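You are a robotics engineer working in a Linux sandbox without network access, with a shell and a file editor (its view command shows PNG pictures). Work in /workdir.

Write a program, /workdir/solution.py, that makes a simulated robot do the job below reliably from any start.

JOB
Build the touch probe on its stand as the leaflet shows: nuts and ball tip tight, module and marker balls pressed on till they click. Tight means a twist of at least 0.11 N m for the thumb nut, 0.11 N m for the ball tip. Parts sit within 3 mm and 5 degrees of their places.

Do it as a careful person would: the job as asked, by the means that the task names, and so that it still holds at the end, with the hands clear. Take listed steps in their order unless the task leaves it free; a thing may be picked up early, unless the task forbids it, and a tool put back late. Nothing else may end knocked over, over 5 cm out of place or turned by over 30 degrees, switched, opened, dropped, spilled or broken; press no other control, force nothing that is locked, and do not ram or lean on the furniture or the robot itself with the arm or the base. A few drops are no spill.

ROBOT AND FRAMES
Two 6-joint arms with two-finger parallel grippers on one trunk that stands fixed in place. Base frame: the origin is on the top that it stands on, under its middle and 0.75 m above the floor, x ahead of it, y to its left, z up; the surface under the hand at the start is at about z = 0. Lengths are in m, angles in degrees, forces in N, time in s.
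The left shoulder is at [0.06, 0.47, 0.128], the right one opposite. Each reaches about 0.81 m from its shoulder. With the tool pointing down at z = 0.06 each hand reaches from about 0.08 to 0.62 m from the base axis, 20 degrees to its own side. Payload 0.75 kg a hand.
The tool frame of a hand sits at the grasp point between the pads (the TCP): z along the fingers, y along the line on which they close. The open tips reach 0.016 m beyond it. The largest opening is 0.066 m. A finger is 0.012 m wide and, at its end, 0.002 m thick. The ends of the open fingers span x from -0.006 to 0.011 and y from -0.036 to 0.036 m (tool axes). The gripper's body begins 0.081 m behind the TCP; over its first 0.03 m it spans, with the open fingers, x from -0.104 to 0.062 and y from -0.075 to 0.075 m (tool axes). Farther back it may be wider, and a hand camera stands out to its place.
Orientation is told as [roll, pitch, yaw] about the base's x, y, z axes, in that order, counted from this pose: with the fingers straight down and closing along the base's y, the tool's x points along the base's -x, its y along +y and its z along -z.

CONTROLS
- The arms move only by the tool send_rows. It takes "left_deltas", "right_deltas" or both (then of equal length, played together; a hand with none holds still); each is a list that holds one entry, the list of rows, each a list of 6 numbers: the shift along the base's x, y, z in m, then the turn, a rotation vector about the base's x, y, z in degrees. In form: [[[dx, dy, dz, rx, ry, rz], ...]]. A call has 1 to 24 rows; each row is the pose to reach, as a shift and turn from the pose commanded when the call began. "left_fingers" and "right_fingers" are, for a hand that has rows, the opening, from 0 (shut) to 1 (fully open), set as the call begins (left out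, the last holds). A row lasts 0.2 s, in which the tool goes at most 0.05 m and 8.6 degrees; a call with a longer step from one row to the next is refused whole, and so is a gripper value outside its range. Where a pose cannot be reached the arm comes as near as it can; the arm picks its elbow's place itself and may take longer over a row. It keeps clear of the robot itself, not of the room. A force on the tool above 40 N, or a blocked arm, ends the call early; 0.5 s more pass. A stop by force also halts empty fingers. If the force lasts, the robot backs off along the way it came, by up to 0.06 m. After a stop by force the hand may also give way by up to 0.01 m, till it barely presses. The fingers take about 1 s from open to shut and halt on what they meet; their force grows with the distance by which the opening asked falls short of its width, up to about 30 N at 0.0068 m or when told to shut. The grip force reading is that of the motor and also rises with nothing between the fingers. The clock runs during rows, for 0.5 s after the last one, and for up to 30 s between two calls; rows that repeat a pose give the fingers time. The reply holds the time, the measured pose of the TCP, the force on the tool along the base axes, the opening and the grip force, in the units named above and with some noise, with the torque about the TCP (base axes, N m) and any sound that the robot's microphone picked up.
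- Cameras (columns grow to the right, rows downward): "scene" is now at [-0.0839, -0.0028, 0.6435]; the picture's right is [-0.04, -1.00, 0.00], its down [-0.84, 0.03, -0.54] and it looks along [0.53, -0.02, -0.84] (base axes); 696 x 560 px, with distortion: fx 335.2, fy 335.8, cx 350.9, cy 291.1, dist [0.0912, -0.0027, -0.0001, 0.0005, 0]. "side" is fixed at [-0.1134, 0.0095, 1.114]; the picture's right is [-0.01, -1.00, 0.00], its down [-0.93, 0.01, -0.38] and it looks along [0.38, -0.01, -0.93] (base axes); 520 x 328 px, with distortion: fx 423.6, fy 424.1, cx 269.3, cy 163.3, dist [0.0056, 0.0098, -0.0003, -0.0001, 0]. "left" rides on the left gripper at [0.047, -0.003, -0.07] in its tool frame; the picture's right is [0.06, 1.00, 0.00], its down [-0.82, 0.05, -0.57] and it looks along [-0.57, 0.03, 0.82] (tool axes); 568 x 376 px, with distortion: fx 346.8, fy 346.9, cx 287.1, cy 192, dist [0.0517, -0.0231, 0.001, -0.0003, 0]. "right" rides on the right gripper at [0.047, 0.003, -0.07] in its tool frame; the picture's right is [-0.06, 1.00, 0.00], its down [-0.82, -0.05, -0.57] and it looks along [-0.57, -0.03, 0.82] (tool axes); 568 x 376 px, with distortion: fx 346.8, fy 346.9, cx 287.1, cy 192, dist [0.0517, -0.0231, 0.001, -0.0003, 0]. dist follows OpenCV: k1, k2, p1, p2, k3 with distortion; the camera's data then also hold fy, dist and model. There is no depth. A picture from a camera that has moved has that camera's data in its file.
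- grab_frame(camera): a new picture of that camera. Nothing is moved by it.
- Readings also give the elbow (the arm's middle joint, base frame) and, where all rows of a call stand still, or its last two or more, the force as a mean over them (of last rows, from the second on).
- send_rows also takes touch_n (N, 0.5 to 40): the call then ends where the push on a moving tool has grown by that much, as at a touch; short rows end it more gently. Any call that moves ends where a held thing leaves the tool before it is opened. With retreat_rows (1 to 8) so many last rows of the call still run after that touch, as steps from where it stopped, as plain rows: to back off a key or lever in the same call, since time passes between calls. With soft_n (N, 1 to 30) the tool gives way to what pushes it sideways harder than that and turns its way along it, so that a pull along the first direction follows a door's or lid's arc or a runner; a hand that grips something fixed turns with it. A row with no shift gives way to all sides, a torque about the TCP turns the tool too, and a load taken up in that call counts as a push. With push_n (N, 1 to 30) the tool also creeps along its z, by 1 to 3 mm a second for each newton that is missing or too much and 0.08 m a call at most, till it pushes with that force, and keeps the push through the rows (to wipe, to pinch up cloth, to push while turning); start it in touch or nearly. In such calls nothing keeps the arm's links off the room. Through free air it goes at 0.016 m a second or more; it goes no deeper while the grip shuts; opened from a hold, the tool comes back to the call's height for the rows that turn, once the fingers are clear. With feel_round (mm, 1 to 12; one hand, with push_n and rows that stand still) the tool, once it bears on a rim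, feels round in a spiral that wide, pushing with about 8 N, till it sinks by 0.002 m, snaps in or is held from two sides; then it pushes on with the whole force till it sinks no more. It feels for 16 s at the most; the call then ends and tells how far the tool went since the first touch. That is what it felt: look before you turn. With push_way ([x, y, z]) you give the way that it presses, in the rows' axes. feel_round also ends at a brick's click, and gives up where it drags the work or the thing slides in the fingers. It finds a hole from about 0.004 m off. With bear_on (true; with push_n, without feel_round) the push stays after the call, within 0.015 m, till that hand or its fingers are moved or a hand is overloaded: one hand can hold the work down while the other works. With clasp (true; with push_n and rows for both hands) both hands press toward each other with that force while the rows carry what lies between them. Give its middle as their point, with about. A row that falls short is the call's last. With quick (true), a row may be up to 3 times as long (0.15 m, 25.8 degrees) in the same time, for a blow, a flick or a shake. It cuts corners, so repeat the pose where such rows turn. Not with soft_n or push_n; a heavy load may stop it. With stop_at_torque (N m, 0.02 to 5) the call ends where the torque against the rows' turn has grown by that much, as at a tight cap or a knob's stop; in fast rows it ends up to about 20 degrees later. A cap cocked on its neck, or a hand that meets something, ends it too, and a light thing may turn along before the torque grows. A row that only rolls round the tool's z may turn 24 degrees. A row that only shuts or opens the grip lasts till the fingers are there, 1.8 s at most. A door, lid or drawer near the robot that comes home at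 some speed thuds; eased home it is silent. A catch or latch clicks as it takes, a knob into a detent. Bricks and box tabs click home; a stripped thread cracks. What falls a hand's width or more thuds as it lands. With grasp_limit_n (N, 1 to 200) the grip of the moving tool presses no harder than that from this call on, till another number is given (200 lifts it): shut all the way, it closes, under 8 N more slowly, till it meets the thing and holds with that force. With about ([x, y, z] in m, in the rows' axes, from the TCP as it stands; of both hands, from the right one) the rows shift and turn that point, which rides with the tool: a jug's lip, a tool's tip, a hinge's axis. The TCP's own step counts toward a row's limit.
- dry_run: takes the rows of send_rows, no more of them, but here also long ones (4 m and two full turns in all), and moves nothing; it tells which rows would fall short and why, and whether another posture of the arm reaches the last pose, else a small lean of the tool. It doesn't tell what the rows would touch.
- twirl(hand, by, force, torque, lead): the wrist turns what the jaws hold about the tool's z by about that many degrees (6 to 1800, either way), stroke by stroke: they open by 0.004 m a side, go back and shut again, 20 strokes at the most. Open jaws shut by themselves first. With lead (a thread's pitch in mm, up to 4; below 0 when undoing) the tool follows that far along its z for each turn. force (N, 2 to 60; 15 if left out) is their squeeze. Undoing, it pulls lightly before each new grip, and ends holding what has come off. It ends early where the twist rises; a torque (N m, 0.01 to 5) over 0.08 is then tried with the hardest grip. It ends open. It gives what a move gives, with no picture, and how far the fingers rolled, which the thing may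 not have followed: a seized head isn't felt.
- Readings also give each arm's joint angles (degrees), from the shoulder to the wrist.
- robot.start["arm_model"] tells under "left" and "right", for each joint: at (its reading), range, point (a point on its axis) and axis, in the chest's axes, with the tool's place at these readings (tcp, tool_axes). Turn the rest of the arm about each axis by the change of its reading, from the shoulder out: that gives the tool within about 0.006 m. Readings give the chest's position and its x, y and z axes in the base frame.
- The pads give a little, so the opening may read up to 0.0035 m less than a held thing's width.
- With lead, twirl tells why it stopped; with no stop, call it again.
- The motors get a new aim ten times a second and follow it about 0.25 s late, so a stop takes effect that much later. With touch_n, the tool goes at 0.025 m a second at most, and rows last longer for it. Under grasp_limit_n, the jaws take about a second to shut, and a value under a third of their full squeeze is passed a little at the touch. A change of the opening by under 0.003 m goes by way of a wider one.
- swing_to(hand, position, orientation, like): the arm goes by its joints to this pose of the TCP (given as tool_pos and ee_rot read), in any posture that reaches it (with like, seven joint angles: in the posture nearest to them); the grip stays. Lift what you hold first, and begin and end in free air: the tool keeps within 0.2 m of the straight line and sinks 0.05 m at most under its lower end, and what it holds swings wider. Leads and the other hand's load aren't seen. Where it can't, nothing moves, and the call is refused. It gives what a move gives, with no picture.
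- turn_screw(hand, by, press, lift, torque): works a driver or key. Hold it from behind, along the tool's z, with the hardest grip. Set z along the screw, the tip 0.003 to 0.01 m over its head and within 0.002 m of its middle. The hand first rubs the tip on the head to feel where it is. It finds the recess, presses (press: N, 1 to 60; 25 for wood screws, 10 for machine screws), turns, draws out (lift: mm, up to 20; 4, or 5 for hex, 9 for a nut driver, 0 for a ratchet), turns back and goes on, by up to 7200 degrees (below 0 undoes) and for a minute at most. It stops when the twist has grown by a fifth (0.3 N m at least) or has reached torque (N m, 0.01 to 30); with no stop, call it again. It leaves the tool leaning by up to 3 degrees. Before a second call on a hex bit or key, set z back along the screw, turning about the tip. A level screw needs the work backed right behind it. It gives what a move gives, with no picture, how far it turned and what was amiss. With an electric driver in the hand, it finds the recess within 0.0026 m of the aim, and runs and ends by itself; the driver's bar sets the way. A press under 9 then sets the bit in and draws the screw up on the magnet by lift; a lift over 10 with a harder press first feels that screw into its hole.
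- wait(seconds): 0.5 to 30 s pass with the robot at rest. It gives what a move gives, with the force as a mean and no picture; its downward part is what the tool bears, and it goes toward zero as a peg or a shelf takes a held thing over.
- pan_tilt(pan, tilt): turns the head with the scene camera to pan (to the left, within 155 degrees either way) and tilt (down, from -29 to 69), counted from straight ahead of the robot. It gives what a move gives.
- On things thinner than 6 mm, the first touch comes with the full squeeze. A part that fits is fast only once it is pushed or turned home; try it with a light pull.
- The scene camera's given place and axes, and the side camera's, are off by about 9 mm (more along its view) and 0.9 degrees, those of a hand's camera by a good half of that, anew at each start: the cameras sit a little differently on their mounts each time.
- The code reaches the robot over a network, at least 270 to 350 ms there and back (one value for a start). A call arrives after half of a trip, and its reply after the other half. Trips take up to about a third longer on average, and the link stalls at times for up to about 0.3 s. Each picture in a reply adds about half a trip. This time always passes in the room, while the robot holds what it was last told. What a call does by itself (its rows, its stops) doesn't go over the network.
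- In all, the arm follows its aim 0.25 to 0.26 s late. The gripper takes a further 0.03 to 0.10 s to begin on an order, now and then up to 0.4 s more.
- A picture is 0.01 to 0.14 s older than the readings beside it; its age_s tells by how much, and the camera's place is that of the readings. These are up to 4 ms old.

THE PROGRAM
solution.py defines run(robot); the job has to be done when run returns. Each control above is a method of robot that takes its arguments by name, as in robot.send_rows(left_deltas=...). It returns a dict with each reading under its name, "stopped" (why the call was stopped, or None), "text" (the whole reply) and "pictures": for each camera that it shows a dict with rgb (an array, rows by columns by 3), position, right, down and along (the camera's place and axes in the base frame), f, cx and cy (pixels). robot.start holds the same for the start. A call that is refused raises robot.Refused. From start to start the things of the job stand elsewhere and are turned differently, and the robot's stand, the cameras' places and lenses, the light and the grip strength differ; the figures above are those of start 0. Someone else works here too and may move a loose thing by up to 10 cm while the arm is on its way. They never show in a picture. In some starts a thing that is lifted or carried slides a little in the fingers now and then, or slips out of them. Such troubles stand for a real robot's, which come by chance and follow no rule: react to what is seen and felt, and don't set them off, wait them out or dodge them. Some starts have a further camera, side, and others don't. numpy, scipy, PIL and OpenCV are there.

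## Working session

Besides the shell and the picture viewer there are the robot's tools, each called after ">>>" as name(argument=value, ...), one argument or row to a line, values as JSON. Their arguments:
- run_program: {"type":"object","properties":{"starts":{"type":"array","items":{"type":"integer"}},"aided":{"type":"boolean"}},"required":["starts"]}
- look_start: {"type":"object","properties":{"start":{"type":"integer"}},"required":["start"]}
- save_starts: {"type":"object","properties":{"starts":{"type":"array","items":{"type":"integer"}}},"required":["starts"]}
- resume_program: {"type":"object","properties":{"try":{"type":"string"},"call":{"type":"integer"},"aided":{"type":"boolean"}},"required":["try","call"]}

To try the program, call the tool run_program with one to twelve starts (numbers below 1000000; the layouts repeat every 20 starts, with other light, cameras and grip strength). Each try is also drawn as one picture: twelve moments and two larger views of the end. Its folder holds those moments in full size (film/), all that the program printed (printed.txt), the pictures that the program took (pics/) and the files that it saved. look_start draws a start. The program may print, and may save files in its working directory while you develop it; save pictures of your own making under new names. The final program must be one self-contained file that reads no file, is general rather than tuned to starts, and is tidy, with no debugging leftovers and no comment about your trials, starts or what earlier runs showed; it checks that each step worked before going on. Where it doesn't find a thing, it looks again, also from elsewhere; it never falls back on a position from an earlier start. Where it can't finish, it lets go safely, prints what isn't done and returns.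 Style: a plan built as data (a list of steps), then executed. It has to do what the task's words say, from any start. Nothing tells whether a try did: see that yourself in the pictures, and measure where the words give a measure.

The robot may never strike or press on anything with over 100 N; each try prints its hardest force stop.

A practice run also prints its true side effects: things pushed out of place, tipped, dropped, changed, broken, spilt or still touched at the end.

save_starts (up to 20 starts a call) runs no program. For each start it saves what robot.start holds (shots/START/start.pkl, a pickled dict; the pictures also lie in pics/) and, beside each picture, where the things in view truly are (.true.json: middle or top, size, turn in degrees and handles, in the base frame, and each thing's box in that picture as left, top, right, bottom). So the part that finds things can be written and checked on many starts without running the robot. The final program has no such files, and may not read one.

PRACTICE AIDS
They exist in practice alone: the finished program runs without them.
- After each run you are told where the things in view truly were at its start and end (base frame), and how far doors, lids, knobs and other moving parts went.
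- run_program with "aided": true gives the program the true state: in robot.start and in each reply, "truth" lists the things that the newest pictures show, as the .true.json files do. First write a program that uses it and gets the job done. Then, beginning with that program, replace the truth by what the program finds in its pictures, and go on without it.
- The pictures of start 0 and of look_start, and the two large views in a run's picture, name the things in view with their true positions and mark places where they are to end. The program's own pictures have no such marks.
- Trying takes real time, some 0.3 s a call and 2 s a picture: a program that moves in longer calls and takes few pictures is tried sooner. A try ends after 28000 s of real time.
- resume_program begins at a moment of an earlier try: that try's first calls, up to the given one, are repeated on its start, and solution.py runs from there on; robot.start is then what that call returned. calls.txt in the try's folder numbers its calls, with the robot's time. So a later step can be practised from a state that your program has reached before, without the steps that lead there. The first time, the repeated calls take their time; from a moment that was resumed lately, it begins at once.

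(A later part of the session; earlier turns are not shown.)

```bash
cd /workdir && cat dev/hooks.py; cat dev/sum.py; cat dev/show.py; cat dev/m_none.py; cat build.py
```

```text
# ---- development hooks
import pickle,time,traceback,sys
np.set_printoptions(precision=2,suppress=True,linewidth=200)
LOG=[]; STATE={}
def note(*a):
    LOG.append(dict(what='note',n=STATE.get('n'),text=' '.join(str(x) for x in a)))
def brief(p): return np.r_[p[:3,3],tilt(p),bearing(p[:3,0])].round(1)
def snap(w): return dict(parts=[(t.kind.name,t.pose.copy(),t.score,SEATS.index(t.seat) if t.seat else None) for t in w.parts],boards=[(t.kind.name,t.pose.copy()) for t in w.boards],extra=[(t.kind.name,t.pose.copy()) for t in w.fixtures[3:]],
    arms=[dict(offsets=a.offsets,mount=a.mount,given_mount=a.given_mount,footing=a.footing,aim=a.aim,sag=a.sag,q=a.q,opening=a.opening,casts=a.casts,linkage=dict(a.linkage.__dict__)) for a in w.arms],busy=[a.side for a in w.busy],loads=[(w.parts.index(a.load),a.grip) if a.load in w.parts else None for a in w.arms])
class Spy:
    def __init__(s,robot): s.robot=robot; s.start=robot.start; s.Refused=robot.Refused; STATE['n']=0
    def __getattr__(s,name):
        def call(**k):
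            t=time.time(); r=getattr(s.robot,name)(**k); STATE['n']+=1
            if r.get('truth'): STATE['truth']=r['truth']
            LOG.append(dict(what='call',n=STATE['n'],name=name,k=k,dt=time.time()-t,at=time.time(),r={a:b for a,b in r.items() if a!='pictures'},by=[f.name for f in traceback.extract_stack()[-8:-1]]))
            return r
        return call
_look=Arm.look
def look(s):
    p=_look(s); p.n=STATE['n']
    LOG.append(dict(what='look',n=p.n,side=s.side,png=cv2.imencode('.png',p.rgb)[1],pose=p.pose.copy(),q=p.q,opening=s.opening,tool=s.pose,focal=p.focal,centre=p.centre,lens=p.lens,by=traceback.extract_stack()[-2].name))
    return p
Arm.look=look
def spy_on(name,show):
    f=globals()[name]
    def g(*a,**k):
        r=f(*a,**k); note(name,show(r,*a,**k)); return r
    globals()[name]=g
spy_on('sight_stand',lambda r,p,s,sl:(brief(r[0]),round(r[1],2)))
spy_on('adjust',lambda r,w,s,m:(brief(w.stand.pose),r[:-36].reshape(-1,6).std(0),np.abs(r[-36:]).max().round(1)))
spy_on('sight_fingers',lambda r,a,p:None if r is None else step_between(a.mount,r))
def run(robot):
    t0=time.time(); spy=Spy(robot)
    try: main(spy)
    except SystemError: print('halt')
    except Exception as e: note('tb',traceback.format_exc(limit=-4)); print('CRASH',repr(e)[:100])
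    finally:
        start={k:v for k,v in STATE.get('start',robot.start).items() if k!='pictures'}
        pickle.dump(dict(log=LOG,start=start,world=snap(STATE['world']) if 'world' in STATE else None),open('data.pkl','wb'))
        open('notes.txt','w').write(''.join(f"{l['n']} {l['text']}\n" for l in LOG if l['what']=='note'))
        print('real',round(time.time()-t0),'calls',round(sum(l['dt'] for l in LOG if l['what']=='call')))
_init=World.__init__
def init(s,robot): _init(s,robot); STATE['world']=s
World.__init__=init
def short(k): return k.name.split()[-1]
def true_of(part):
    c=[t for t in STATE.get('truth') or [] if t['name']==part.kind.name]
    if not c: return None
    t=min(c,key=lambda t:norm(1000*np.array(t['centre'])-part.middle)); return (1000*np.array(t['centre'])).round(1),t.get('tilt'),t.get('yaw')
def force(a): return np.array(a.reply[a.side+'_ft_force'])
spy_on('judge',lambda r,w,p,P,k:f"{short(r.kind)} {r.middle} tilt {tilt(r.pose):.0f} score {r.score:.2f} views {len(P)} true {true_of(r)}")
spy_on('plan_grasp',lambda r,w,arms,p,*a:f"{short(p.kind)} cost {r.cost:.1f}"+(f" {r.arm.side} open {r.opening} lean {180-tilt(r.grip):.0f}" if r.arm else ''))
spy_on('pick_up',lambda r,w,p,g:f"{r} opening {g.arm.opening:.1f} "+(f"grip-plan {step_between(g.grip,g.arm.grip)}" if r else ''))
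_sl=sight_load
def sight_load(a,p):
    g=a.grip.copy(); r=_sl(a,p); note('sight_load',round(a.load.score,2),step_between(g,a.grip))
    LOG.append(dict(what='load',n=p.n,kind=a.load.kind.name,before=g,after=a.grip.copy())); return r
_sa=sight_assembly
def sight_assembly(w,p,*x):
    g=w.stand.pose; h=inv(g)@w.host(x[0]).pose; r=_sa(w,p,*x); h2=inv(w.stand.pose)@w.host(x[0]).pose; note('sight_assembly',round(w.stand.score,2),step_between(g,w.stand.pose)[[0,1,2,5]],'stand',brief(w.stand.pose),'host',step_between(h,h2),'now',np.r_[h2[:2,3],rotvec(h2)])
    LOG.append(dict(what='assembly',n=p.n,motion=np.eye(4),things=[(t.kind.name,t.pose.copy()) for t in w.assembly])); return r
spy_on('sink',lambda r,a,g,h,**k:f"to {h:.1f} at {r:.1f} miss {(g[:3,3]-a.load.pose[:3,3])[:2]} askew {rotvec(g@inv(a.load.pose)).round(1)} F {force(a)}")
spy_on('insert',lambda r,*a:r)
spy_on('click_home',lambda r,*a:r)
spy_on('set_down',lambda r,w,a,g:brief(g))
spy_on('look_around',lambda r,w,p:(p,len(w.parts)))
spy_on('survey',lambda r,w:len(w.parts))
_land=Arm.land
def land(s,*a,**k):
    r=_land(s,*a,**k); LOG.append(dict(what='land',n=STATE['n'],miss=r,k=s.landings,free=k.get('free',True),by=traceback.extract_stack()[-2].name)); return r
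Arm.land=land
SEATS=[(list(s.arguments)+[None])[0] for s in PLAN]
BUDGET=dict(total=1700,step=330)
def stepper(i,f):
    def g(w,*seat):
        if STATE.get('step')!=i: STATE['step'],STATE['since']=i,STATE['n']
        if STATE['n']-STATE.get('n0',0)>BUDGET['total'] or STATE['n']-STATE['since']>BUDGET['step']: print('BUDGET at',PLAN[i].task if len(PLAN)>i else i); raise SystemError
        if seat: LOG.append(dict(what='step',n=STATE['n'],i=i,world=snap(w))); note('==== step',i,f.__name__,seat[0].kind.name)
        return guarded(f,w,*seat)
    return g
def guarded(f,w,*a):
    try: return f(w,*a)
    except (Mishap,w.robot.Refused) as e:
        note('!','!'+type(e).__name__,str(e)[:150],[str(a.reply['stopped'] or ('short' if a.astray else 'lost')).split('): ')[-1][:30] for a in w.busy]); raise
    except SystemError: raise
    except Exception as e:
        STATE['crashes']=STATE.get('crashes',0)+1; note('!','!CRASH',repr(e)[:100],traceback.extract_tb(e.__traceback__)[-1].name); print('CRASH',repr(e)[:60])
        if STATE['crashes']>2: raise
        note('tb',traceback.format_exc(limit=-3))
PLAN=[s._replace(action=stepper(i,s.action)) for i,s in enumerate(PLAN[:-1])]+PLAN[-1:]
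_fh=free_hands
def free_hands(w): guarded(_fh,w)
_ss=sight_seated
def sight_seated(w,a,part,seat):
    r=_ss(w,a,part,seat); s=step_between(w.place(seat),part.pose).round(1); note('seated',f"{s[2]}{'' if r else '!NO'}",round(part.score,2),s,'true',true_of(part))
    LOG.append(dict(what='thing',n=STATE['n'],kind=part.kind.name,pose=part.pose.copy())); return r
spy_on('screw',lambda r,*a:r)
def restore(robot,s,start):
    r=type('R',(),{})(); r.start=start; w=World(r); w.robot=robot
    kinds={k.name:k for k in list(globals().values())+list(PEGS) if isinstance(k,Kind)}
    for a,x in zip(w.arms,s['arms']):
        a.robot=robot
        for k in ('offsets','mount','given_mount','footing','aim','sag','q','opening','casts'): setattr(a,k,x.get(k,a.sag))
    w.parts=[Thing(kinds[n],p,sc,None if b is None else SEATS[b]) for n,p,sc,b in s['parts']]; w.stand=w.parts[0]
    w.boards=[Thing(kinds[n],p) for n,p in s['boards']]; w.fixtures+=[Thing(kinds[n],p) for n,p in s['extra']]
    w.busy={a for a in w.arms if a.side in s['busy']}
    for a,x in zip(w.arms,s['loads']):
        if x: a.load,a.grip=w.parts[x[0]],x[1]
    return w
"""one line per step: python dev/sum.py RUN... [-k kind] [-t (troubled steps only)]"""
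import sys,re,glob
args=sys.argv[1:]; kind=None; trouble='-t' in args; args=[a for a in args if a!='-t']
if '-k' in args: i=args.index('-k'); kind=args[i+1]; args=args[:i]+args[i+2:]
num=lambda s:[float(x) for x in re.findall(r'-?\d+\.?\d*(?:e[-+]\d+)?',s)]
for run in sorted(sum([glob.glob('/workdir/runs/'+a+'*') for a in args],[])):
    rows=[]; last=None; plan=''
    if not glob.glob(run+'/notes.txt'): continue
    for l in open(run+'/notes.txt'):
        w=l.split()
        if len(w)<2 or not w[0].isdigit(): continue
        if w[1]=='====':
            if w[3]!=last: rows.append([f"{run.split('start')[-1]}:{w[0]} {w[-1]}{'*' if w[4]=='tighten' else ''}"])
            else: rows[-1].append(f'|{w[0]}')
            last=w[3]; continue
        if not rows: continue
        r=rows[-1]
        if w[1]=='plan_grasp': plan=f"{w[5][0].upper()}{w[9]}/c{w[4]}" if len(w)>5 else 'inf'
        elif w[1]=='judge':
            t,s=num(l.split('tilt')[1])[:2]
            if t>4 or s<.45: r.append(f'j{t:.0f}/{s}')
        elif w[1]=='pick_up': r.append(plan+('' if w[2]=='True' else ' NOPICK'))
        elif w[1]=='sight_load':
            v=num(l)[1:]
            if v[0]<.4 or abs(v[1])>2 or abs(v[3])>2 or abs(v[5])>3: r.append(f'(f{v[0]} x{v[1]:.0f} z{v[3]:.0f} r{v[5]:.0f})')
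        elif w[1]=='sight_assembly':
            v=num(l)[1:]
            if v[0]<.45 or max(map(abs,v[1:3]))>2.5: r.append(f'(A{v[0]} {v[1]:.0f},{v[2]:.0f})')
        elif w[1]=='sink':
            if not(r[-1]==w[5]): r.append(w[5])
        elif w[1]=='click_home': r.append('click' if w[2]=='True' else 'noclick')
        elif w[1]=='insert': r.append('in' if w[2]=='True' else 'FAIL')
        elif w[1]=='seated': r.append(f'[{w[2]}/{w[3]}]')
        elif w[1] in('set_down','look_around','survey'): r.append(w[1])
        elif w[1]=='!': r.append(' '.join(w[2:])[:6 if 'stride' in l else 90])
    for r in rows:
        s=' '.join(r)
        if (kind is None or kind in r[0]) and (not trouble or re.search(r'\||\(|noclick|!',s)): print(s[:int(1500)])
import sys,pickle,json,time,glob,os; sys.path.insert(0,'/workdir/src'); sys.path.insert(0,'/workdir/dev')
os.environ['OMP_NUM_THREADS']=os.environ['OPENBLAS_NUM_THREADS']='1'
exec("from "+sorted(glob.glob("/workdir/src/*.py"))[-1].split("/")[-1][:-3]+" import *")
from util import gam,tile
np.set_printoptions(precision=2,suppress=True,linewidth=220)
def draw(pic,things,zoom=1,crop=None,g=0.8,others=(),label=True,at=None,text=None):
    im=cv2.resize(gam(pic.rgb[:,:,::-1],g),None,fx=zoom,fy=zoom,interpolation=cv2.INTER_CUBIC)
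    for t in things:
        tr=pic.trace(t,others)
        for u,w in zip(tr.pixels,tr.weights): cv2.circle(im,tuple(int(v) for v in np.round(((u+0.5)*zoom-0.5)*16)),9 if zoom>1 else 2,(255,0,255) if w>.45 else (255,255,0),-1,cv2.LINE_AA,4)
        if label and not crop and len(tr.pixels): cv2.putText(im,f'{t.kind.name.split()[-1]} {t.score:.2f}',tuple(int(v) for v in tr.pixels.max(0)*zoom),0,0.38,(0,0,255),1,cv2.LINE_AA)
    if crop:
        c=pic.pixels(things[0].middle if at is None else at)*zoom
        im=cv2.getRectSubPix(im,(crop,crop),(float(np.clip(round(c[0]),0,im.shape[1]-1))+.5,float(np.clip(round(c[1]),0,im.shape[0]-1))+.5))
    if text: cv2.putText(im,text,(3,12),0,0.42,(0,255,255),1,cv2.LINE_AA)
    return im
def save(ims,n,name='a'): cv2.imwrite(f'/workdir/tmp/{name}.png',tile(ims,n))
KINDS={k.name:k for k in list(globals().values()) if isinstance(k,Kind)}
class FakeRobot: pass
def load(run):
    d=pickle.load(open(glob.glob(f'/workdir/runs/{run}')[-1]+'/data.pkl','rb'))
    r=FakeRobot(); r.start=dict(d['start']); r.start['pictures']=pickle.load(open('/workdir/shots/0/start.pkl','rb'))['pictures']
    w=World(r)
    for a,s in zip(w.arms,d['world']['arms']):
        for k in ('offsets','mount','given_mount','footing'): setattr(a,k,s[k])
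    w.parts=[Thing(KINDS[n],p,s,b) for n,p,s,b in d['world']['parts']]; w.stand=(w.parts+[None])[0]
    d['w']=w; d['looks']=[l for l in d['log'] if l['what']=='look']
    return d
def picture(d,l,recal=True):
    a=[a for a in d['w'].arms if a.side==l['side']][0]
    p=Picture(dict(rgb=cv2.imdecode(l['png'],1),f=l['focal'][0],fy=l['focal'][1],cx=l['centre'][0],cy=l['centre'][1],dist=l['lens']),a.tool(l['q'])@a.mount if recal else l['pose'])
    p.tool=a.tool(l['q']) if recal else l['tool']
    p.cover_fingers(p.tool,l['opening']); p.arm=a; p.q=l['q']; p.n=l['n']; p.opening=l['opening']
    if not a.casts:
        a.casts=[None]; a.casts=[picture(d,m).cast for m in d['looks'] if m['side']==l['side'] and m['n']<140][:15]
    if a.casts and a.casts[0] is not None: p.cast=np.median(a.casts,0)
    return p
def survey_pictures(d):
    n={l['n'] for l in d['log'] if l['what']=='call' and 'survey' in l['by']}
    return [picture(d,l) for l in d['looks'] if l['n'] in n or l['by']=='main'][:34]
def world_at(d,n):
    """the world as it was at the last step that began at or before call n"""
    w=d['w']; K=dict(KINDS,**{k.name:k for k in PEGS}); s=[l for l in d['log'] if l['what']=='step' and l['n']<=n][-1]['world']
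    w.parts=[Thing(K[k],p,sc,None if b is None else PLAN[min(max(b,2),len(PLAN)-2)].arguments[0]) for k,p,sc,b in s['parts']]; w.stand=w.parts[0]
    w.boards=[Thing(K[k],p) for k,p in s['boards']]; w.fixtures=w.fixtures[:3]+[Thing(K[k],p) for k,p in s['extra']]
    return w
def pictures(d,a,b): return [picture(d,l) for l in d['looks'] if a<l['n']<=b]

"""python build.py            -> final program
   python build.py dev/x.py   -> program with development hooks and the main() of that file"""
import sys,glob,re
files=sorted(glob.glob('/workdir/src/*.py'))
text=open(files[0]).read().rstrip()+'\n'
for f in files[1:]: text+='\n\n'+re.sub(r'^from [a-z]_\w+ import \*\n','',open(f).read(),flags=re.M).strip()+'\n'
if sys.argv[1:]:
    text=text.replace('def run(robot):','def main(robot):')+open('/workdir/dev/hooks.py').read()
    for f in sys.argv[1:]: text+='\n'+open(f).read()
open('/workdir/solution.py','w').write(text); compile(text,'solution.py','exec'); print(len(text.split('\n')),'lines')
```

```bash
cd /workdir && python dev/sum.py 029_start105 -t 2>&1 | cut -c1-260 | head -60; ls runs/029_start105
```

```text
105:38 module survey |107 L0/c5.0 3.7 click in [-0.1/0.88]
105:132 ring L0/c10.5 !Mishap ['the held thing left the tool; '] |153 look_around |166 j152/0.74 |171 j152/0.72 |175 j28/0.79 R20/c20.0 !Mishap ['the held thing left the tool; '] |192 look_around |200 L0/c11.8 NOPICK |207 j150/0.09 |211 look_around |220 L0/c11
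105:255 cell j93/0.31 R20/c11.7 NOPICK |264 R20/c14.3 7.6 7.5 7.4 7.8 7.7 7.8 7.6 FAIL 2.1 set_down |305 L0/c7.5 6.0 6.1 6.0 6.2 6.0 5.8 FAIL 1.0 set_down |345 L0/c7.0 6.3 6.2 6.3 6.2 6.3 6.1 5.8 5.9 5.8 FAIL 1.0 set_down |385 L0/c7.0 6.4 5.9 5.8 6.2 6.0 6.1 F
calls.txt
data.pkl
film
film.png
notes.txt
pics
printed.txt
solution.py
```

```bash
cd /workdir && awk '$1>=132 && $1<=305' runs/029_start105/notes.txt | cut -c1-230; cat dev/v_at.py; cat dev/calls.py
```

```text
132 sight_assembly 0.84 [-0.35  0.33 -0.6   0.01] stand [285.9  48.8  -0.3   0.   -0.1] host [ 0.  0.  0.  0.  0. -0.] now [0. 0. 0. 0. 0.]
132 seated -0.1 0.88 [ 0.1 -0.  -0.1  0.2  0.1  0. ] true (array([280.,  50.,  42.]), 0, 90.0)
132 ==== step 3 build_in sensor ring
132 plan_grasp ring cost 10.6 left open 42 lean 0
137 judge ring [320.88 445.12  14.91] tilt 0 score 0.86 views 2 true (array([317., 445.,  14.]), 0, 158.0)
137 plan_grasp ring cost 10.5 left open 42 lean 0
144 pick_up True opening 28.0 grip-plan [ 0.33  0.   -0.31 -0.09 -0.05 -0.1 ]
149 sight_assembly 0.81 [ 0.2  -0.06 -1.   -0.11] stand [286.1  48.7  -1.3   0.   -0.2] host [ 0.  0.  0.  0. -0.  0.] now [0. 0. 0. 0. 0.]
150 ! !Mishap  ['the held thing left the tool; ']
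153 ==== step 3 build_in sensor ring
166 look_around (array([306.83,  47.21, 129.28]), 19)
166 ==== step 3 build_in sensor ring
166 plan_grasp ring cost inf
171 judge ring [334.5   48.09  39.89] tilt 152 score 0.74 views 2 true (array([329.,  49.,  39.]), 28, 34.0)
171 plan_grasp ring cost inf
171 plan_grasp ring cost 218.9 left open 42 lean 100
171 plan_grasp ring cost 43.0 left open 42 lean 140
171 plan_grasp ring cost 509.9 right open 42 lean 100
171 plan_grasp ring cost 54.9 right open 42 lean 140
171 ==== step 3 build_in sensor ring
171 plan_grasp ring cost inf
175 judge ring [334.39  48.12  40.2 ] tilt 152 score 0.72 views 2 true (array([329.,  49.,  39.]), 28, 34.0)
175 plan_grasp ring cost inf
175 plan_grasp ring cost 223.6 left open 42 lean 100
175 plan_grasp ring cost 42.9 left open 42 lean 140
175 plan_grasp ring cost 469.1 right open 42 lean 100
175 plan_grasp ring cost 54.9 right open 42 lean 140
175 ==== step 3 build_in sensor ring
175 plan_grasp ring cost inf
180 judge ring [334.7   47.04  39.74] tilt 28 score 0.79 views 2 true (array([329.,  49.,  39.]), 28, 34.0)
180 plan_grasp ring cost 38.8 right open 42 lean 20
180 plan_grasp ring cost 6.5 left open 42 lean 0
180 plan_grasp ring cost 20.0 right open 42 lean 20
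188 pick_up True opening 27.9 grip-plan [ 0.83  0.   -0.65  0.07 -0.29 -0.07]
189 ! !Mishap  ['the held thing left the tool; ']
192 ==== step 3 build_in sensor ring
200 look_around (array([365.49, 114.67, 218.49]), 19)
200 ==== step 3 build_in sensor ring
200 plan_grasp ring cost 11.6 left open 42 lean 0
204 judge ring [419.35  26.72   6.71] tilt 0 score 0.60 views 2 true (array([413.,  27.,   6.]), 180, 106.0)
204 plan_grasp ring cost 11.8 left open 42 lean 0
207 pick_up False opening 43.8 
207 ==== step 3 build_in sensor ring
207 plan_grasp ring cost 11.8 left open 42 lean 0
211 judge ring [412.81  30.4   30.03] tilt 150 score 0.09 views 2 true (array([422.,  94.,   6.]), 180, 105.0)
211 ==== step 3 build_in sensor ring
220 look_around (array([419.35,  26.72,   6.71]), 19)
220 ==== step 3 build_in sensor ring
220 plan_grasp ring cost 11.3 left open 42 lean 0
224 judge ring [427.81  93.45   7.26] tilt 0 score 0.61 views 2 true (array([422.,  94.,   6.]), 180, 105.0)
224 plan_grasp ring cost 11.1 left open 42 lean 0
233 pick_up True opening 27.8 grip-plan [0.74 0.   0.06 0.1  0.25 0.32]
238 sight_assembly 0.81 [-0.19 -0.22 -0.13 -0.02] stand [285.9  48.5  -1.5   0.   -0.3] host [0. 0. 0. 0. 0. 0.] now [0. 0. 0. 0. 0.]
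242 sight_load 0.49 [-0.25 -0.78  0.18  0.14 -0.7   0.38]
246 sink to 42.0 at 40.2 miss [-0.43  0.48] askew [ 0.2  0.1 -0.1] F [ 0.9 -0.1  0.3]
251 sink to -3.0 at 2.5 miss [-0.18  0.96] askew [0.1 0.2 0. ] F [-0.8  1.3  8.6]
251 insert True
255 sight_assembly 0.83 [ 0.08 -0.36  0.82  0.12] stand [286.   48.2  -0.7   0.   -0.2] host [ 0.  0.  0. -0. -0.  0.] now [0. 0. 0. 0. 0.]
255 seated 0.7 0.53 [ 0.4  0.2  0.7 -0.1 -0.   0.1] true (array([281.,  50.,  42.]), 180, 90.0)
255 ==== step 4 build_in load cell
255 plan_grasp cell cost 11.7 right open 34 lean 20
261 judge cell [400.59 -94.56   6.72] tilt 0 score 0.54 views 2 true (array([396., -92.,   7.]), 0, -158.0)
261 judge tip [ 399.5  -105.44    9.05] tilt 93 score 0.31 views 2 true (array([ 420., -107.,   10.]), 96, -180.0)
261 judge ball [402.57 -94.24  10.21] tilt 0 score 0.47 views 2 true (array([ 213., -374.,   20.]), 0, -94.0)
261 plan_grasp cell cost 11.7 right open 34 lean 20
264 pick_up False opening 43.8 
264 ==== step 4 build_in load cell
264 plan_grasp cell cost 14.1 right open 34 lean 20
269 judge cell [ 190.93 -429.39    6.84] tilt 1 score 0.61 views 2 true (array([ 188., -427.,    7.]), 0, -71.0)
269 plan_grasp cell cost 14.3 right open 34 lean 20
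276 pick_up True opening 18.6 grip-plan [ 0.21  0.   -0.06 -0.06  0.28  0.12]
279 sight_load 0.79 [ 0.27 -0.01 -0.95 -0.01  0.17 -0.01]
279 sight_assembly 0.62 [-0.02 -0.62  0.42 -0.03] stand [285.9  47.5  -0.2   0.   -0.2] host [ 0.17 -0.07  0.    0.    0.   -0.  ] now [ 0.17 -0.07  0.    0.   -0.  ]
281 sink to 1.2 at 7.6 miss [-0.51 -2.74] askew [-1.  -0.2  0.1] F [ 0.9  2.  10.8]
282 sink to 1.2 at 7.6 miss [-0.81 -0.31] askew [-0.6 -0.1  0.1] F [-0.7 -3.8  7.7]
284 sink to 1.2 at 7.5 miss [-0.48 -1.47] askew [-0.8 -0.1  0.4] F [-2.8 -6.2  8.7]
286 sight_load 0.8 [ 0.11 -0.01 -0.16 -0.04  0.15 -0.05]
286 sight_assembly 0.63 [0.07 0.01 0.07 0.03] stand [286.   47.5  -0.2   0.   -0.2] host [ 0.07  0.03  0.    0.    0.   -0.04] now [ 0.25 -0.04  0.    0.   -0.04]
288 sink to 1.2 at 7.4 miss [-0.8  -1.77] askew [-0.8  0.1  0.2] F [0.3 1.3 9.8]
289 sink to 1.2 at 7.8 miss [-0.63  0.38] askew [-0.5  0.3 -0.1] F [ 0.  -0.5  6.6]
290 sink to 1.2 at 7.7 miss [ 0.13 -0.63] askew [-0.7  0.2 -0.1] F [-0.1  0.2  8.6]
292 sight_load 0.82 [ 0.02  0.03 -0.03 -0.03  0.13 -0.04]
292 sight_assembly 0.65 [ 0.06 -0.07 -0.04 -0.03] stand [286.1  47.5  -0.2   0.   -0.2] host [ 0.04 -0.03  0.    0.    0.   -0.07] now [ 0.28 -0.07  0.    0.   -0.12]
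294 sink to 1.2 at 7.7 miss [-0.72  0.1 ] askew [-0.6  0.1  0.1] F [-4.3 -7.8  7.2]
295 sink to 1.2 at 7.8 miss [-0.56 -0.89] askew [-0.7  0.2  0. ] F [-2.8 -3.8  5.8]
296 sink to 1.2 at 7.6 miss [ 0.4  -1.82] askew [-0.9  0.2  0. ] F [-2.7 -4.9  5.6]
296 insert False
300 sight_load 0.84 [ 0.05 -0.    0.22 -0.02 -0.07 -0.03]
303 sink to -4.0 at 2.1 miss [-1.4   0.23] askew [-0.2  0.3 -0. ] F [-0.3 -2.9  6.2]
305 set_down [160.   25.7   0.    0.  -60. ]
305 ==== step 4 build_in load cell
305 plan_grasp cell cost 7.5 left open 34 lean 0
"""python dev/v_at.py RUN:a:b:x,y,z ... : crops of the pictures taken in calls a..b round a point"""
import sys; sys.path.insert(0,'/workdir/dev')
from show import *
ims=[]; D={}
for arg in sys.argv[1:]:
    run,a,b,xyz=arg.split(':'); d=D.setdefault(run,None) or load(run); D[run]=d
    for p in pictures(d,int(a),int(b)): ims.append(draw(p,[],1.5,crop=220,at=np.array([float(v) for v in xyz.split(',')]),text=f'{run[-2:]} {p.n}'))
save(ims,6)
import sys; sys.path.insert(0,'/workdir/dev')
from show import *
d=load(sys.argv[1]); a,b=int(sys.argv[2]),int(sys.argv[3]); last={}
for l in d['log']:
    if l['what']=='call' and l['name']!='grab_frame':
        r,k=l['r'],l['k']; s=k.get('hand') or ('left' if 'left_deltas' in k else 'right'); p=1000*np.array(r[s+'_tool_pos'])
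        if a<=l['n']<=b:
            rows=np.array(k[s+'_deltas'][0]) if s+'_deltas' in k else np.zeros((1,6))
            ex={x.replace(s+'_',''):(round(y,2) if isinstance(y,float) else y) for x,y in k.items() if 'deltas' not in x and x!='hand'}
            odd={x:y for x,y in r.items() if not x.startswith(('left','right','chest','head')) and x not in('t','text','truth') and y}
            print(l['n'],f"{r['t']:.1f}",'<'.join([x for x in l['by'] if x not in('g','send')][:-3:-1]),len(rows),(rows[-1,:3]*1000).round(1),'got',(p-last.get(s,p)).round(1),f"z{p[2]:.1f} o{1000*r[s+'_opening']:.1f} g{r[s+'_gripper_force']:.0f}",'F',r[s+'_ft_force'],*(['M',r[s+'_moment']] if len(sys.argv)>4 else []),ex or '',odd or '')
        last[s]=p
```

```bash
cd /workdir && python dev/sum.py 029 -k ball 2>&1 | cut -c1-900
```

```text
101:1058 ball R20/c10.1 1.6 -0.3 click in [0.1/0.7]
101:1082 ball R0/c3.8 1.6 -0.5 click in [0.5/0.78]
101:1106 ball R0/c3.9 (f0.77 x-5 z-1 r-21) FAIL 0.7 set_down |1131 R0/c3.6 1.6 -1.2 click in [1.4/0.68]
103:1051 ball R20/c5.5 5.2 noclick (f0.5 x-5 z-0 r-22) FAIL (f0.52 x-3 z-0 r-10) 2.3 set_down |1081 R20/c5.4 4.1 click in [-0.5/0.75]
103:1104 ball R20/c6.2 1.4 -1.0 click in [0.6/0.78]
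103:1128 ball R0/c3.7 0.8 -0.3 click in [0.8/0.84]
108:1068 ball R0/c8.6 (f0.64 x-5 z-3 r-21) 0.6 set_down |1088 L0/c4.3 2.1 -0.3 click in [0.3/0.71]
108:1114 ball R20/c6.9 -1.0 click in [0.2/0.7]
108:1138 ball j82/0.58 |1142 j84/0.58 |1146 j81/0.59 |1150 j81/0.61 |1154 j79/0.58 |1158 j78/0.59 |1162 |1162 look_around |1170 j84/0.54 |1175 j81/0.58 |1179 j80/0.59 |1183 j78/0.59 |1187 j82/0.57 |1191 j79/0.56 |1195 |1195 look_around |1203 j81/0.37 R90/c16.7 NOPICK |1211 j77/0.31 |1216 look_around |1224 j29/0.24 |1229 look_around |1237 survey |1306 j39/0.32 |1310 look_around
115:1018 ball R20/c5.6 (f0.66 x-8 z-0 r-32) FAIL 5.8 set_down |1039 j78/0.56 !Mishap ['the force on the tool passed i'] |1048 R20/c5.6 (A0.24 0,0) FAIL !Mishap ['the held thing left the tool; '] |1071 (A0.63 6,-4) look_around |1081 j78/0.53 R90/c9.1 (f0.32 x-6 z3 r-33) !Refused row 1 steps farther than a row can; nothing moved ['lost'] (f0.44 x-5 z0 r-20) -1.4 set_down |1105 R20/c6.1 -0.8 click in [-0.1/0.77]
115:1128 ball j81/0.58 R90/c7.9 NOPICK |1135 j82/0.62 !Mishap ['short'] |1142 j82/0.67 !Mishap ['short'] |1150 j82/0.65 !Mishap ['short'] |1158 j62/0.1 |1163 look_around |1171 j84/0.59 R90/c8.2 -0.3 set_down |1193 R0/c3.9 (f0.66 x-3 z-1 r-12) 5.9 (f0.79 x-2 z-1 r-9) 6.4 6.2 5.6 noclick 1.5 -0.7 noclick 5.6 noclick 5.7 noclick 1.4 -0.7 noclick 5.3 noclick FAIL 1.1 set_down |1265 R0/c3.8 1.8 -0.9 click in [0.5/0.75]
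115:1289 ball j83/0.64 !Mishap ['short'] |1296 j83/0.64 !Mishap ['short'] |1304 |1304 look_around |1313 j82/0.63 !Mishap ['short'] |1321 j82/0.65 !Mishap ['short'] |1329 j82/0.66 !Mishap ['short'] |1337 j82/0.65 !Mishap ['short'] |1344 j82/0.64 !Mishap ['short'] |1352 j82/0.65 !Mishap ['short'] |1360 |1360 look_around |1369 j82/0.29 |1373 look_around |1381 j23/0.31 |1386 look_around |1394 survey |1463 j82/0.32 |1467 look_around |1475 j85/0.3 |1480 look_around |1488 survey |1557 j85/0.3 |1562 look_around
```

```bash
cd /workdir && python dev/sum.py 029 -k nut 2>&1 | grep -v 'nut\*' | cut -c1-700; cat dev/v_zoom.py
```

```text
101:450 nut R0/c4.1 6.7 in [6.1/0.79] [0.5/0.72]
101:562 nut !Mishap ['lost'] |575 look_around |588 R0/c3.9 6.4 in [6.1/0.73] [0.1/0.72]
101:701 nut R0/c4.0 6.0 in [5.9/0.78] [-0.3/0.76]
103:494 nut R0/c4.2 7.5 in [6.4/0.76] [0.6/0.79]
103:605 nut R0/c4.2 7.3 in [6.3/0.73] [0.1/0.79]
103:715 nut R0/c4.2 6.5 6.0 in [6.0/0.77] [-0.2/0.77]
108:414 nut R20/c8.2 9.5 11.0 (A0.65 -0,-4) 7.3 in [6.9/0.75] [0.5/0.78]
108:535 nut L20/c6.2 !Mishap ['the held thing left the tool; '] |552 look_around |565 R20/c7.6 12.0 12.1 8.6 in [6.8/0.78] [0.3/0.71]
108:680 nut j90/0.67 R90/c14.7 0.4 set_down |706 L0/c4.2 (f0.61 x1 z0 r6) 11.0 9.4 9.1 (f0.73 x0 z2 r-0) 7.6 in [6.4/0.73] [0.2/0.71]
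113:383 nut L10/c5.4 8.3 in [6.4/0.75] [0.5/0.78]
113:495 nut R20/c10.7 9.2 13.5 12.0 11.1 10.5 9.2 !Mishap ['the held thing left the tool; '] |526 look_around |540 j30/0.51 L0/c3.8 NOPICK |548 [-0.2/0.71]
113:641 nut j91/0.64 R90/c17.4 1.0 set_down |663 L0/c3.7 (f0.55 x2 z1 r0) 13.4 12.8 10.7 !Mishap ['the held thing left the tool; '] |686 look_around |699 j30/0.52 !Mishap ['the held thing left the tool; '] |713 look_around |726 !Mishap ['the held thing left the tool; '] |740 look_around |753 j24/0.63 L0/c4.3 NOPICK |761 L0/c4.6 !Mishap ['the held thing left the tool; '] |778 look_around |791 !Mishap ['the held thing left the tool; '] |810 look_around |823 j29/0.51 R0/c4.5 NOPICK |830 j31/0.56 R0/c4.4 NOPICK |837 j30/0.57 !Mishap ['the held thing left the tool; '] |851 look_around |864 !Mishap ['the force on the tool passed i'] |874 j0/0.07 |879 look_around |892 L0/c5.3 NOPICK |907 L0/c5.3 NO
115:467 nut R0/c4.3 7.2 in [6.2/0.75] [0.4/0.75]
115:578 nut R0/c4.5 11.6 8.0 in [6.1/0.73] [-0.0/0.72]
115:689 nut R20/c13.7 8.7 in [6.3/0.81] [-0.3/0.72]
import sys; sys.path.insert(0,'/workdir/dev')
from show import *
# usage: run:n,n,n ...   zoomed in-hand fits
ims=[]
for arg in sys.argv[1:]:
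    run,ns=arg.split(':'); d=load(run)
    for e in d['log']:
        if e['what']=='load' and (ns=='all' or ns in e['kind'] or str(e['n']) in ns.split(',')):
            l=[l for l in d['looks'] if l['n']==e['n']][-1]; p=picture(d,l,False)
            ims.append(draw(p,[Thing(KINDS[e['kind']],p.tool@e['after'])],2,crop=280,text=f'{run[-2:]} {l["n"]} {tilt(e["after"]):.0f}',g=0.6))
save(ims,min(len(ims),4))
```

```bash
cd /workdir && python dev/calls.py 029_start101 1106 1131 | cut -c1-200; grep -n "^11[12]" runs/029_start101/notes.txt | cut -c1-200 | head -20
```

```text
1107 2499.0 move<fly 17 [  32.9 -406.5 -138.4] got [  30.  -407.6 -127.7] z74.4 o65.7 g0 F [3.1, -1.5, 0.2] {'fingers': 1.0} 
1109 2503.7 move<fly 17 [-19.2  87.6  18.1] got [-21.2  84.8  14. ] z88.4 o65.7 g0 F [0.3, 0.1, -3.6] {'fingers': 1.0} 
1111 2506.3 move<fly 3 [ 32.5 -27.5  -3.9] got [ 30.7 -26.5  -1.4] z87.0 o43.9 g0 F [-3.1, -0.7, -0.9] {'fingers': 0.67} 
1112 2509.3 land<land 10 [ -2.1  -0.7 -16.9] got [  2.9   0.1 -13.3] z73.7 o43.9 g0 F [-0.4, -0.2, 1.9]  
1114 2512.7 land<land 10 [ -0.2  -0.1 -26.3] got [  0.    0.3 -25.9] z47.8 o30.0 g0 F [0.8, -0.2, 1.4] {'fingers': 0.45} 
1115 2515.6 land<land 10 [ -0.   -0.5 -15.3] got [  0.4  -2.1 -15.1] z32.7 o30.0 g0 F [2.0, 0.0, 2.5]  
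1116 2518.4 land<land 10 [-0.2  0.7 -0.2] got [-0.3  2.1 -0.7] z32.0 o30.0 g0 F [0.2, 0.6, 2.6]  
1117 2520.0 set_fingers<pick_up 2 [0. 0. 0.] got [-0.3 -0.1 -0.3] z31.7 o14.4 g25 F [-0.5, -1.0, 1.9] {'fingers': 0.0} 
1118 2522.1 move<back_off 6 [ 2.7  2.2 42. ] got [-1.3  1.3 34.7] z66.4 o14.4 g25 F [0.6, -0.4, -3.7]  
1119 2525.8 move<fly 14 [ 87.2 325.6 130.8] got [ 91.9 324.2 130.6] z197.0 o14.4 g25 F [-3.8, -5.4, -2.3]  
1120 2528.7 land<land 10 [  1.5  -1.8 -14.1] got [ 0.8  0.3 -9.8] z187.2 o14.4 g25 F [0.2, 0.9, 1.7]  
1122 2532.7 move<back_off 7 [-1.1  0.1 47. ] got [-1.  -1.3 43.4] z230.6 o14.4 g25 F [-4.6, -5.2, -3.6]  
1123 2536.8 move<fly 7 [ -83.6 -101.9 -153. ] got [ -83.7 -100.9 -155.6] z75.0 o14.4 g25 F [4.0, 3.4, -0.8]  
1124 2539.7 land<land 10 [ -0.2  -1.4 -24.3] got [  0.3  -1.2 -16. ] z59.0 o14.4 g25 F [0.1, 0.3, 1.7]  
1126 2543.2 land<land 10 [ -1.3  -0.3 -31. ] got [ -2.   -0.8 -30.5] z28.5 o14.4 g26 F [-0.6, 0.0, 2.0]  
1127 2544.6 lower<sink 3 [ 0.   0.  -3.6] got [ 0.   0.  -3.6] z24.9 o14.4 g25 F [0.1, 0.9, 1.3]  
1128 2545.8 lower<sink 2 [ 0.   0.  -2.2] got [ 0.3  0.1 -1.1] z23.8 o14.4 g25 F [0.4, 0.0, 4.9]  
1129 2547.2 lower<sink 2 [ 0.   0.  -2.2] got [ 0.   0.1 -0.1] z23.7 o14.4 g25 F [0.7, -0.9, 11.5]  
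1130 2548.6 set_fingers<let_go 2 [0. 0. 0.] got [ 0.3  0.3 -3.3] z20.4 o30.2 g0 F [0.5, 1.0, 2.7] {'fingers': 0.46} 
1131 2550.9 move<back_off 7 [ 9.4  4.2 50.5] got [ 5.2  0.9 37.9] z58.3 o30.2 g0 F [-0.2, 0.5, -3.5]  
40:111 judge module [330.69  53.72   9.25] tilt 0 score 0.68 views 2 true (array([335.,  54.,  12.]), 0, -28.0)
41:111 plan_grasp module cost 6.5 left open 34 lean 10
381:1110 judge ball [ 258.01 -416.54   19.2 ] tilt 0 score 0.65 views 2 true (array([ 261., -416.,   20.]), 0, -149.0)
382:1110 plan_grasp ball cost 3.9 right open 30 lean 0
383:1118 pick_up True opening 14.4 grip-plan [-0.45  0.   -0.65  0.05  0.04 -0.09]
384:1121 sight_load 0.77 [ -5.18  -0.1   -1.05  -0.01 -21.26  -0.01]
385:1121 sight_assembly 0.57 [-0.22 -0.4   0.16 -0.32] stand [323.7 -50.1   0.3   0.   -0. ] host [-0.23 -0.01  0.   -0.    0.   -0.01] now [ 0.17  0.19  0.17 -0.16 60.63]
386:1121 insert False
387:1125 sight_load 0.86 [-0.1  -0.03  0.18 -0.    0.    0.  ]
388:1129 sink to -4.0 at 0.7 miss [0.39 0.28] askew [-0.  -0.1 -0.2] F [ 0.7 -0.9 11.5]
```

```bash
cd /workdir && python dev/calls.py 029_start113 505 548 | cut -c1-200; awk '$1>=495 && $1<=548' runs/029_start113/notes.txt | cut -c1-200
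```

```text
505 1196.2 land<land 10 [  8.8 -11.6 -26.3] got [  8.2 -11.3 -27.6] z34.3 o33.6 g0 F [-2.1, -0.8, 0.8] {'fingers': 0.52} 
506 1199.1 land<land 10 [  0.4  -0.5 -14.1] got [  0.1  -1.1 -14.8] z19.5 o33.6 g0 F [-2.0, -0.5, 0.7]  
507 1200.6 set_fingers<pick_up 2 [0. 0. 0.] got [-0.1 -0.3 -0.3] z19.2 o18.9 g32 F [-0.8, -0.4, 3.4] {'fingers': 0.0} 
508 1202.9 move<back_off 7 [ 1.7  2.7 47.6] got [-0.6 -0.1 34.4] z53.6 o18.9 g31 F [0.8, 0.4, -3.6]  
509 1208.7 move<fly 24 [-143.1  307.2  164.9] got [-137.3  309.9  173.3] z226.9 o18.9 g31 F [-4.6, -6.6, -2.8]  
510 1211.5 move<fly 9 [-80.6  74.4 -70.5] got [-80.4  74.  -86. ] z140.9 o18.9 g31 F [5.1, 9.2, 0.6]  
511 1214.4 land<land 10 [  2.2   0.3 -27.5] got [ 1.5 -0.1 -7.9] z133.0 o18.9 g31 F [0.2, 1.1, 2.5]  
513 1218.6 land<land 10 [ -0.5   1.5 -13.4] got [ -0.8   2.  -14.3] z118.7 o18.9 g31 F [-0.2, -0.2, 1.5]  
514 1221.8 land<land 10 [  0.4  -0.1 -10.5] got [-0.1 -0.6 -7.2] z111.5 o18.9 g30 F [-2.3, -4.4, 6.8]  
515 1225.4 land<land 13 [ 0.2 -0.   0. ] got [0.3 1.4 4.3] z115.8 o18.9 g31 F [-0.5, -1.8, 7.1]  
516 1228.9 land<land 13 [ 0.1 -1.1 -0. ] got [-0.7 -1.2 -1.4] z114.4 o18.9 g31 F [-0.2, -0.1, 9.8]  
517 1232.6 land<land 14 [-0.4 -0.4 26.1] got [ 0.  -1.3 20.1] z134.5 o18.9 g31 F [0.5, 1.6, 1.5]  
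519 1237.0 land<land 10 [ -0.4   0.4 -14.1] got [ -0.2   0.  -14.8] z119.7 o18.9 g30 F [-0.9, -2.0, 0.0]  
520 1240.0 land<land 10 [  0.8   1.2 -10.7] got [ 0.1  1.5 -5.4] z114.3 o18.9 g31 F [0.4, -0.4, 7.4]  
521 1243.5 land<land 13 [-1.3 -0.9 -0. ] got [-0.6  0.3 -0.6] z113.7 o18.9 g31 F [0.6, 0.4, 10.9]  
522 1247.0 land<land 13 [ 2.  -0.9  0. ] got [-5.2 -3.7 -1.3] z112.4 o18.8 g31 F [-6.9, -15.0, 6.9]  
523 1248.9 land<land 14 [-1.1  0.6 26.1] got [ 6.1 -1.2 39. ] z151.4 o0.1 g24 F [-2.6, -5.5, -2.0]  {'stopped': 'stopped in row 6 (right hand): the held thing left the tool; the commanded pose is now 
524 1250.0 renew_aim<set_fingers 1 [0. 0. 0.] got [0.  0.1 0. ] z151.4 o0.1 g24 F [0.5, -0.3, 0.6] {'position': [0.26427426899909484, 0.07200824602336002, 0.16181667820484016], 'orientation': [0.32870
525 1251.7 set_fingers<let_go 2 [0. 0. 0.] got [ 0.   0.  -0.1] z151.3 o30.0 g0 F [-0.8, 1.2, -0.3] {'fingers': 0.45} 
526 1253.8 move<back_off 6 [ 2.1 -5.7 36.7] got [ 0.3 -5.5 35. ] z186.3 o30.0 g0 F [-3.6, -6.1, -2.6]  
527 1259.5 move<fly 24 [ 55.2 -90.1  26. ] got [ 56.7 -86.7  17. ] z203.3 o66.0 g0 F [0.4, 0.8, -2.5] {'fingers': 1.0} 
528 1260.8 move<fly 2 [ 1.5 -3.1  1.1] got [ 1.4 -3.5  2.7] z206.0 o66.0 g0 F [6.1, 9.3, 3.2] {'fingers': 1.0} 
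530 1264.4 move<fly 10 [-116.    -9.1   -3.4] got [-113.9   -9.8    1.1] z207.1 o66.0 g0 F [2.7, 6.5, 1.7] {'fingers': 1.0} 
532 1267.7 move<fly 8 [-65.2  65.1  -9.5] got [-65.8  62.5  -2.4] z204.7 o66.0 g0 F [-1.4, -6.5, -3.0] {'fingers': 1.0} 
534 1272.5 move<fly 16 [ 108.6 -488.3   58.6] got [ 108.3 -486.    63.7] z268.4 o66.0 g0 F [2.8, 0.4, 2.4]  
535 1276.1 move<fly 13 [ -70.  -394.9  -42.8] got [ -72.9 -390.1  -46.6] z218.9 o66.4 g0 F [-1.3, 3.7, -2.7] {'fingers': 1.0} 
537 1279.8 move<fly 11 [49.8 78.3  7.2] got [51.4 71.1  3.9] z222.8 o66.4 g0 F [2.2, -4.5, 0.8] {'fingers': 1.0} 
539 1283.4 move<fly 10 [80.3 -7.  -6.9] got [76.9 -2.4 -4.4] z218.4 o66.4 g0 F [-1.8, 2.9, -1.0] {'fingers': 1.0} 
541 1319.7 move<fly 24 [ -68.5 -124.5  -59.2] got [ -65.6 -124.6  -58.2] z160.2 o66.4 g0 F [-1.8, 2.9, 0.1] {'fingers': 1.0} 
542 1321.0 move<fly 2 [  0.1  -0.1 -31.9] got [  1.    0.4 -32.6] z127.6 o66.4 g0 F [0.6, -1.1, 1.3] {'fingers': 1.0} 
544 1325.2 move<fly 13 [-5.7 64.7 27.9] got [-7.1 62.9 21.7] z149.3 o66.4 g0 F [2.6, -4.0, 0.3] {'fingers': 1.0} 
546 1329.8 move<fly 7 [ 7.2 -1.9  6.4] got [ 8.2 -1.1  8.3] z157.6 o44.1 g0 F [0.7, -3.5, -0.2] {'fingers': 0.67} 
547 1332.7 land<land 10 [ -0.4  -1.  -26.2] got [ -1.2   0.  -18. ] z139.6 o44.1 g0 F [0.1, 0.7, 2.4]  
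495 sight_assembly 0.66 [ 0.46 -0.12 -0.18 -0.08] stand [280.   46.5  -0.6   0.   -0.3] host [ 0.  0.  0. -0. -0. -0.] now [0. 0. 0. 0. 0.]
495 seated 0.5 0.78 [-0.   0.1  0.5 -0.   0.2 -0. ] true (array([316.,  50.,  82.]), 0, -27.0)
495 screw (np.True_, False)
495 ==== step 12 build_in thumb nut
495 plan_grasp nut cost 11.1 right open 34 lean 20
501 judge nut [ 488.85 -315.53    9.82] tilt 0 score 0.81 views 2 true (array([ 492., -311.,    8.]), 0, -171.0)
501 plan_grasp nut cost 10.7 right open 34 lean 20
508 pick_up True opening 18.9 grip-plan [ 0.31  0.   -1.41  0.47 -0.02 -0.02]
512 sight_load 0.59 [ 0.55 -0.09  0.6   0.06  0.03  0.08]
512 sight_assembly 0.62 [ 0.08 -0.24  0.14  0.11] stand [280.1  46.3  -0.5   0.   -0.2] host [ 0.  0.  0.  0. -0.  0.] now [0. 0. 0. 0. 0.]
514 sink to 7.0 at 9.2 miss [ 0.57 -0.03] askew [-0.2 -0.1  0.2] F [-2.3 -4.4  6.8]
515 sink to 7.0 at 13.5 miss [ 0.14 -1.66] askew [-0.6  0.2  0.2] F [-0.5 -1.8  7.1]
516 sink to 7.0 at 12.0 miss [ 1.07 -1.02] askew [-0.7 -0.1  0.1] F [-0.2 -0.1  9.8]
518 sight_load 0.6 [-0.26 -0.06  0.37  0.05 -0.21  0.07]
518 sight_assembly 0.58 [-0.74 -0.21  0.37  0.59] stand [279.4  46.1  -0.1   0.    0.4] host [ 0.  0.  0. -0.  0.  0.] now [0. 0. 0. 0. 0.]
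520 sink to 7.0 at 11.1 miss [ 0.66 -0.13] askew [-0.3 -0.1 -0. ] F [ 0.4 -0.4  7.4]
521 sink to 7.0 at 10.5 miss [-0.25 -1.33] askew [-0.4 -0.2  0.2] F [ 0.6  0.4 10.9]
522 sink to 7.0 at 9.2 miss [7.   2.52] askew [ 0.8 -0.6 -0.8] F [ -6.9 -15.    6.9]
523 ! !Mishap  ['the held thing left the tool; ']
526 ==== step 12 build_in thumb nut
540 look_around (array([262.2 ,  73.72, 129.52]), 19)
540 ==== step 12 build_in thumb nut
540 plan_grasp nut cost 4.0 left open 34 lean 0
545 judge nut [263.54  76.7   90.2 ] tilt 30 score 0.51 views 2 true (array([262.,  81.,  88.]), 0, -26.0)
545 plan_grasp nut cost 3.8 left open 34 lean 0
548 pick_up False opening 44.1 
548 ==== step 12 build_in thumb nut
548 plan_grasp nut cost 3.8 left open 34 lean 0
```

```bash
cd /workdir && python dev/v_zoom.py 029_start113:nut 029_start108:nut && python - <<'E'
import cv2
im=cv2.imread('tmp/a.png'); print(im.shape)
E
awk '$1>=663 && $1<=700' runs/029_start113/notes.txt | cut -c1-200; python dev/calls.py 029_start113 672 686 | cut -c1-160
```

```text
(840, 1120, 3)
663 set_down [260.  184.7   0.    0.   30. ]
663 ==== step 13 build_in thumb nut
663 plan_grasp nut cost 3.8 left open 34 lean 0
667 judge nut [259.09 183.77   9.41] tilt 0 score 0.79 views 2 true (array([260., 186.,   8.]), 0, -168.0)
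667 plan_grasp nut cost 3.7 left open 34 lean 0
674 pick_up True opening 18.2 grip-plan [ 0.32  0.    0.99 -0.15 -0.02  0.24]
677 sight_load 0.55 [ 2.26 -0.03  0.66 -0.04  0.18 -0.01]
677 sight_assembly 0.77 [ 0.65 -0.52 -0.99  0.27] stand [279.8  45.8  -0.3   0.   -0.2] host [ 0.  0.  0.  0. -0.  0.] now [0. 0. 0. 0. 0.]
679 sink to 7.0 at 13.4 miss [0.75 3.68] askew [ 1.   0.4 -0.1] F [-2.   4.   7.1]
680 sink to 7.0 at 12.8 miss [-0.99  1.38] askew [ 0.8  0.3 -0.2] F [-0.6  1.2  8. ]
682 sink to 7.0 at 10.7 miss [-0.28 -1.35] askew [ 0.4  0.1 -0.3] F [-2.6  6.1  9.8]
683 ! !Mishap  ['the held thing left the tool; ']
686 ==== step 13 build_in thumb nut
699 look_around (array([263.55,  15.13, 130.43]), 19)
699 ==== step 13 build_in thumb nut
699 plan_grasp nut cost 5.0 right open 34 lean 0
672 1611.0 land<land 10 [ -0.1  -0.9 -14. ] got [  0.3  -1.6 -12.2] z26.0 o33.7 g0 F [0.8, -0.9, 2.8]  
673 1612.8 set_fingers<pick_up 2 [0. 0. 0.] got [-0.5 -0.1 -0.2] z25.8 o18.2 g31 F [0.0, -0.8, 3.4] {'fingers': 0.0} 
674 1615.1 move<back_off 7 [ 2.3 -2.3 46.5] got [ 0.   0.7 36. ] z61.8 o18.2 g31 F [0.0, -0.7, -2.8]  
675 1618.9 move<fly 14 [  -2.8 -165.9   71.3] got [   1.5 -169.3   79.3] z141.1 o18.1 g32 F [0.2, -0.6, 1.5]  
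676 1621.8 land<land 10 [ -1.1  -0.5 -12. ] got [ -1.1   0.3 -12.3] z128.8 o18.1 g31 F [0.0, -0.7, 1.0]  
678 1625.9 land<land 10 [ -0.1  -3.8 -13.6] got [ -1.1  -3.  -16.3] z112.5 o18.1 g31 F [-1.3, 4.9, -0.8]  
679 1628.8 land<land 10 [ 0.6 -0.5 -9.3] got [ 0.  -3.9 -1.1] z111.4 o18.1 g32 F [-2.0, 4.0, 7.1]  
680 1632.4 land<land 13 [0.3 0.7 0. ] got [ 1.8  2.2 -0.6] z110.8 o18.1 g31 F [-0.6, 1.2, 8.0]  
681 1635.9 land<land 13 [-0.3 -0.2  0. ] got [-0.6  2.  -2.1] z108.7 o18.1 g31 F [-3.3, 8.1, 5.4]  
682 1637.2 lower<sink 2 [ 0.  -0.  -2.2] got [0. 0. 0.] z108.7 o18.1 g31 F [-2.6, 6.1, 9.8]  
683 1638.9 land<land 14 [-0.3  0.4 28.2] got [ 1.6 -0.4 38.5] z147.2 o0.0 g25 F [-0.9, 0.4, 2.0]  {'stopped': 'stopped in row 4 (left hand): the held thing left
684 1640.0 renew_aim<set_fingers 1 [0. 0. 0.] got [ 0.1 -0.1 -0.2] z147.0 o0.0 g24 F [-0.5, 0.5, 0.4] {'position': [0.26316144421251775, 0.011659929920460159, 0
685 1641.8 set_fingers<let_go 2 [0. 0. 0.] got [0.  0.1 0. ] z147.0 o29.9 g0 F [-0.9, 0.1, -1.5] {'fingers': 0.45} 
686 1644.0 move<back_off 6 [-0.1 -0.4 38.9] got [ 0.1 -0.4 39.8] z186.8 o29.9 g0 F [-2.7, 6.2, -1.5]  
```

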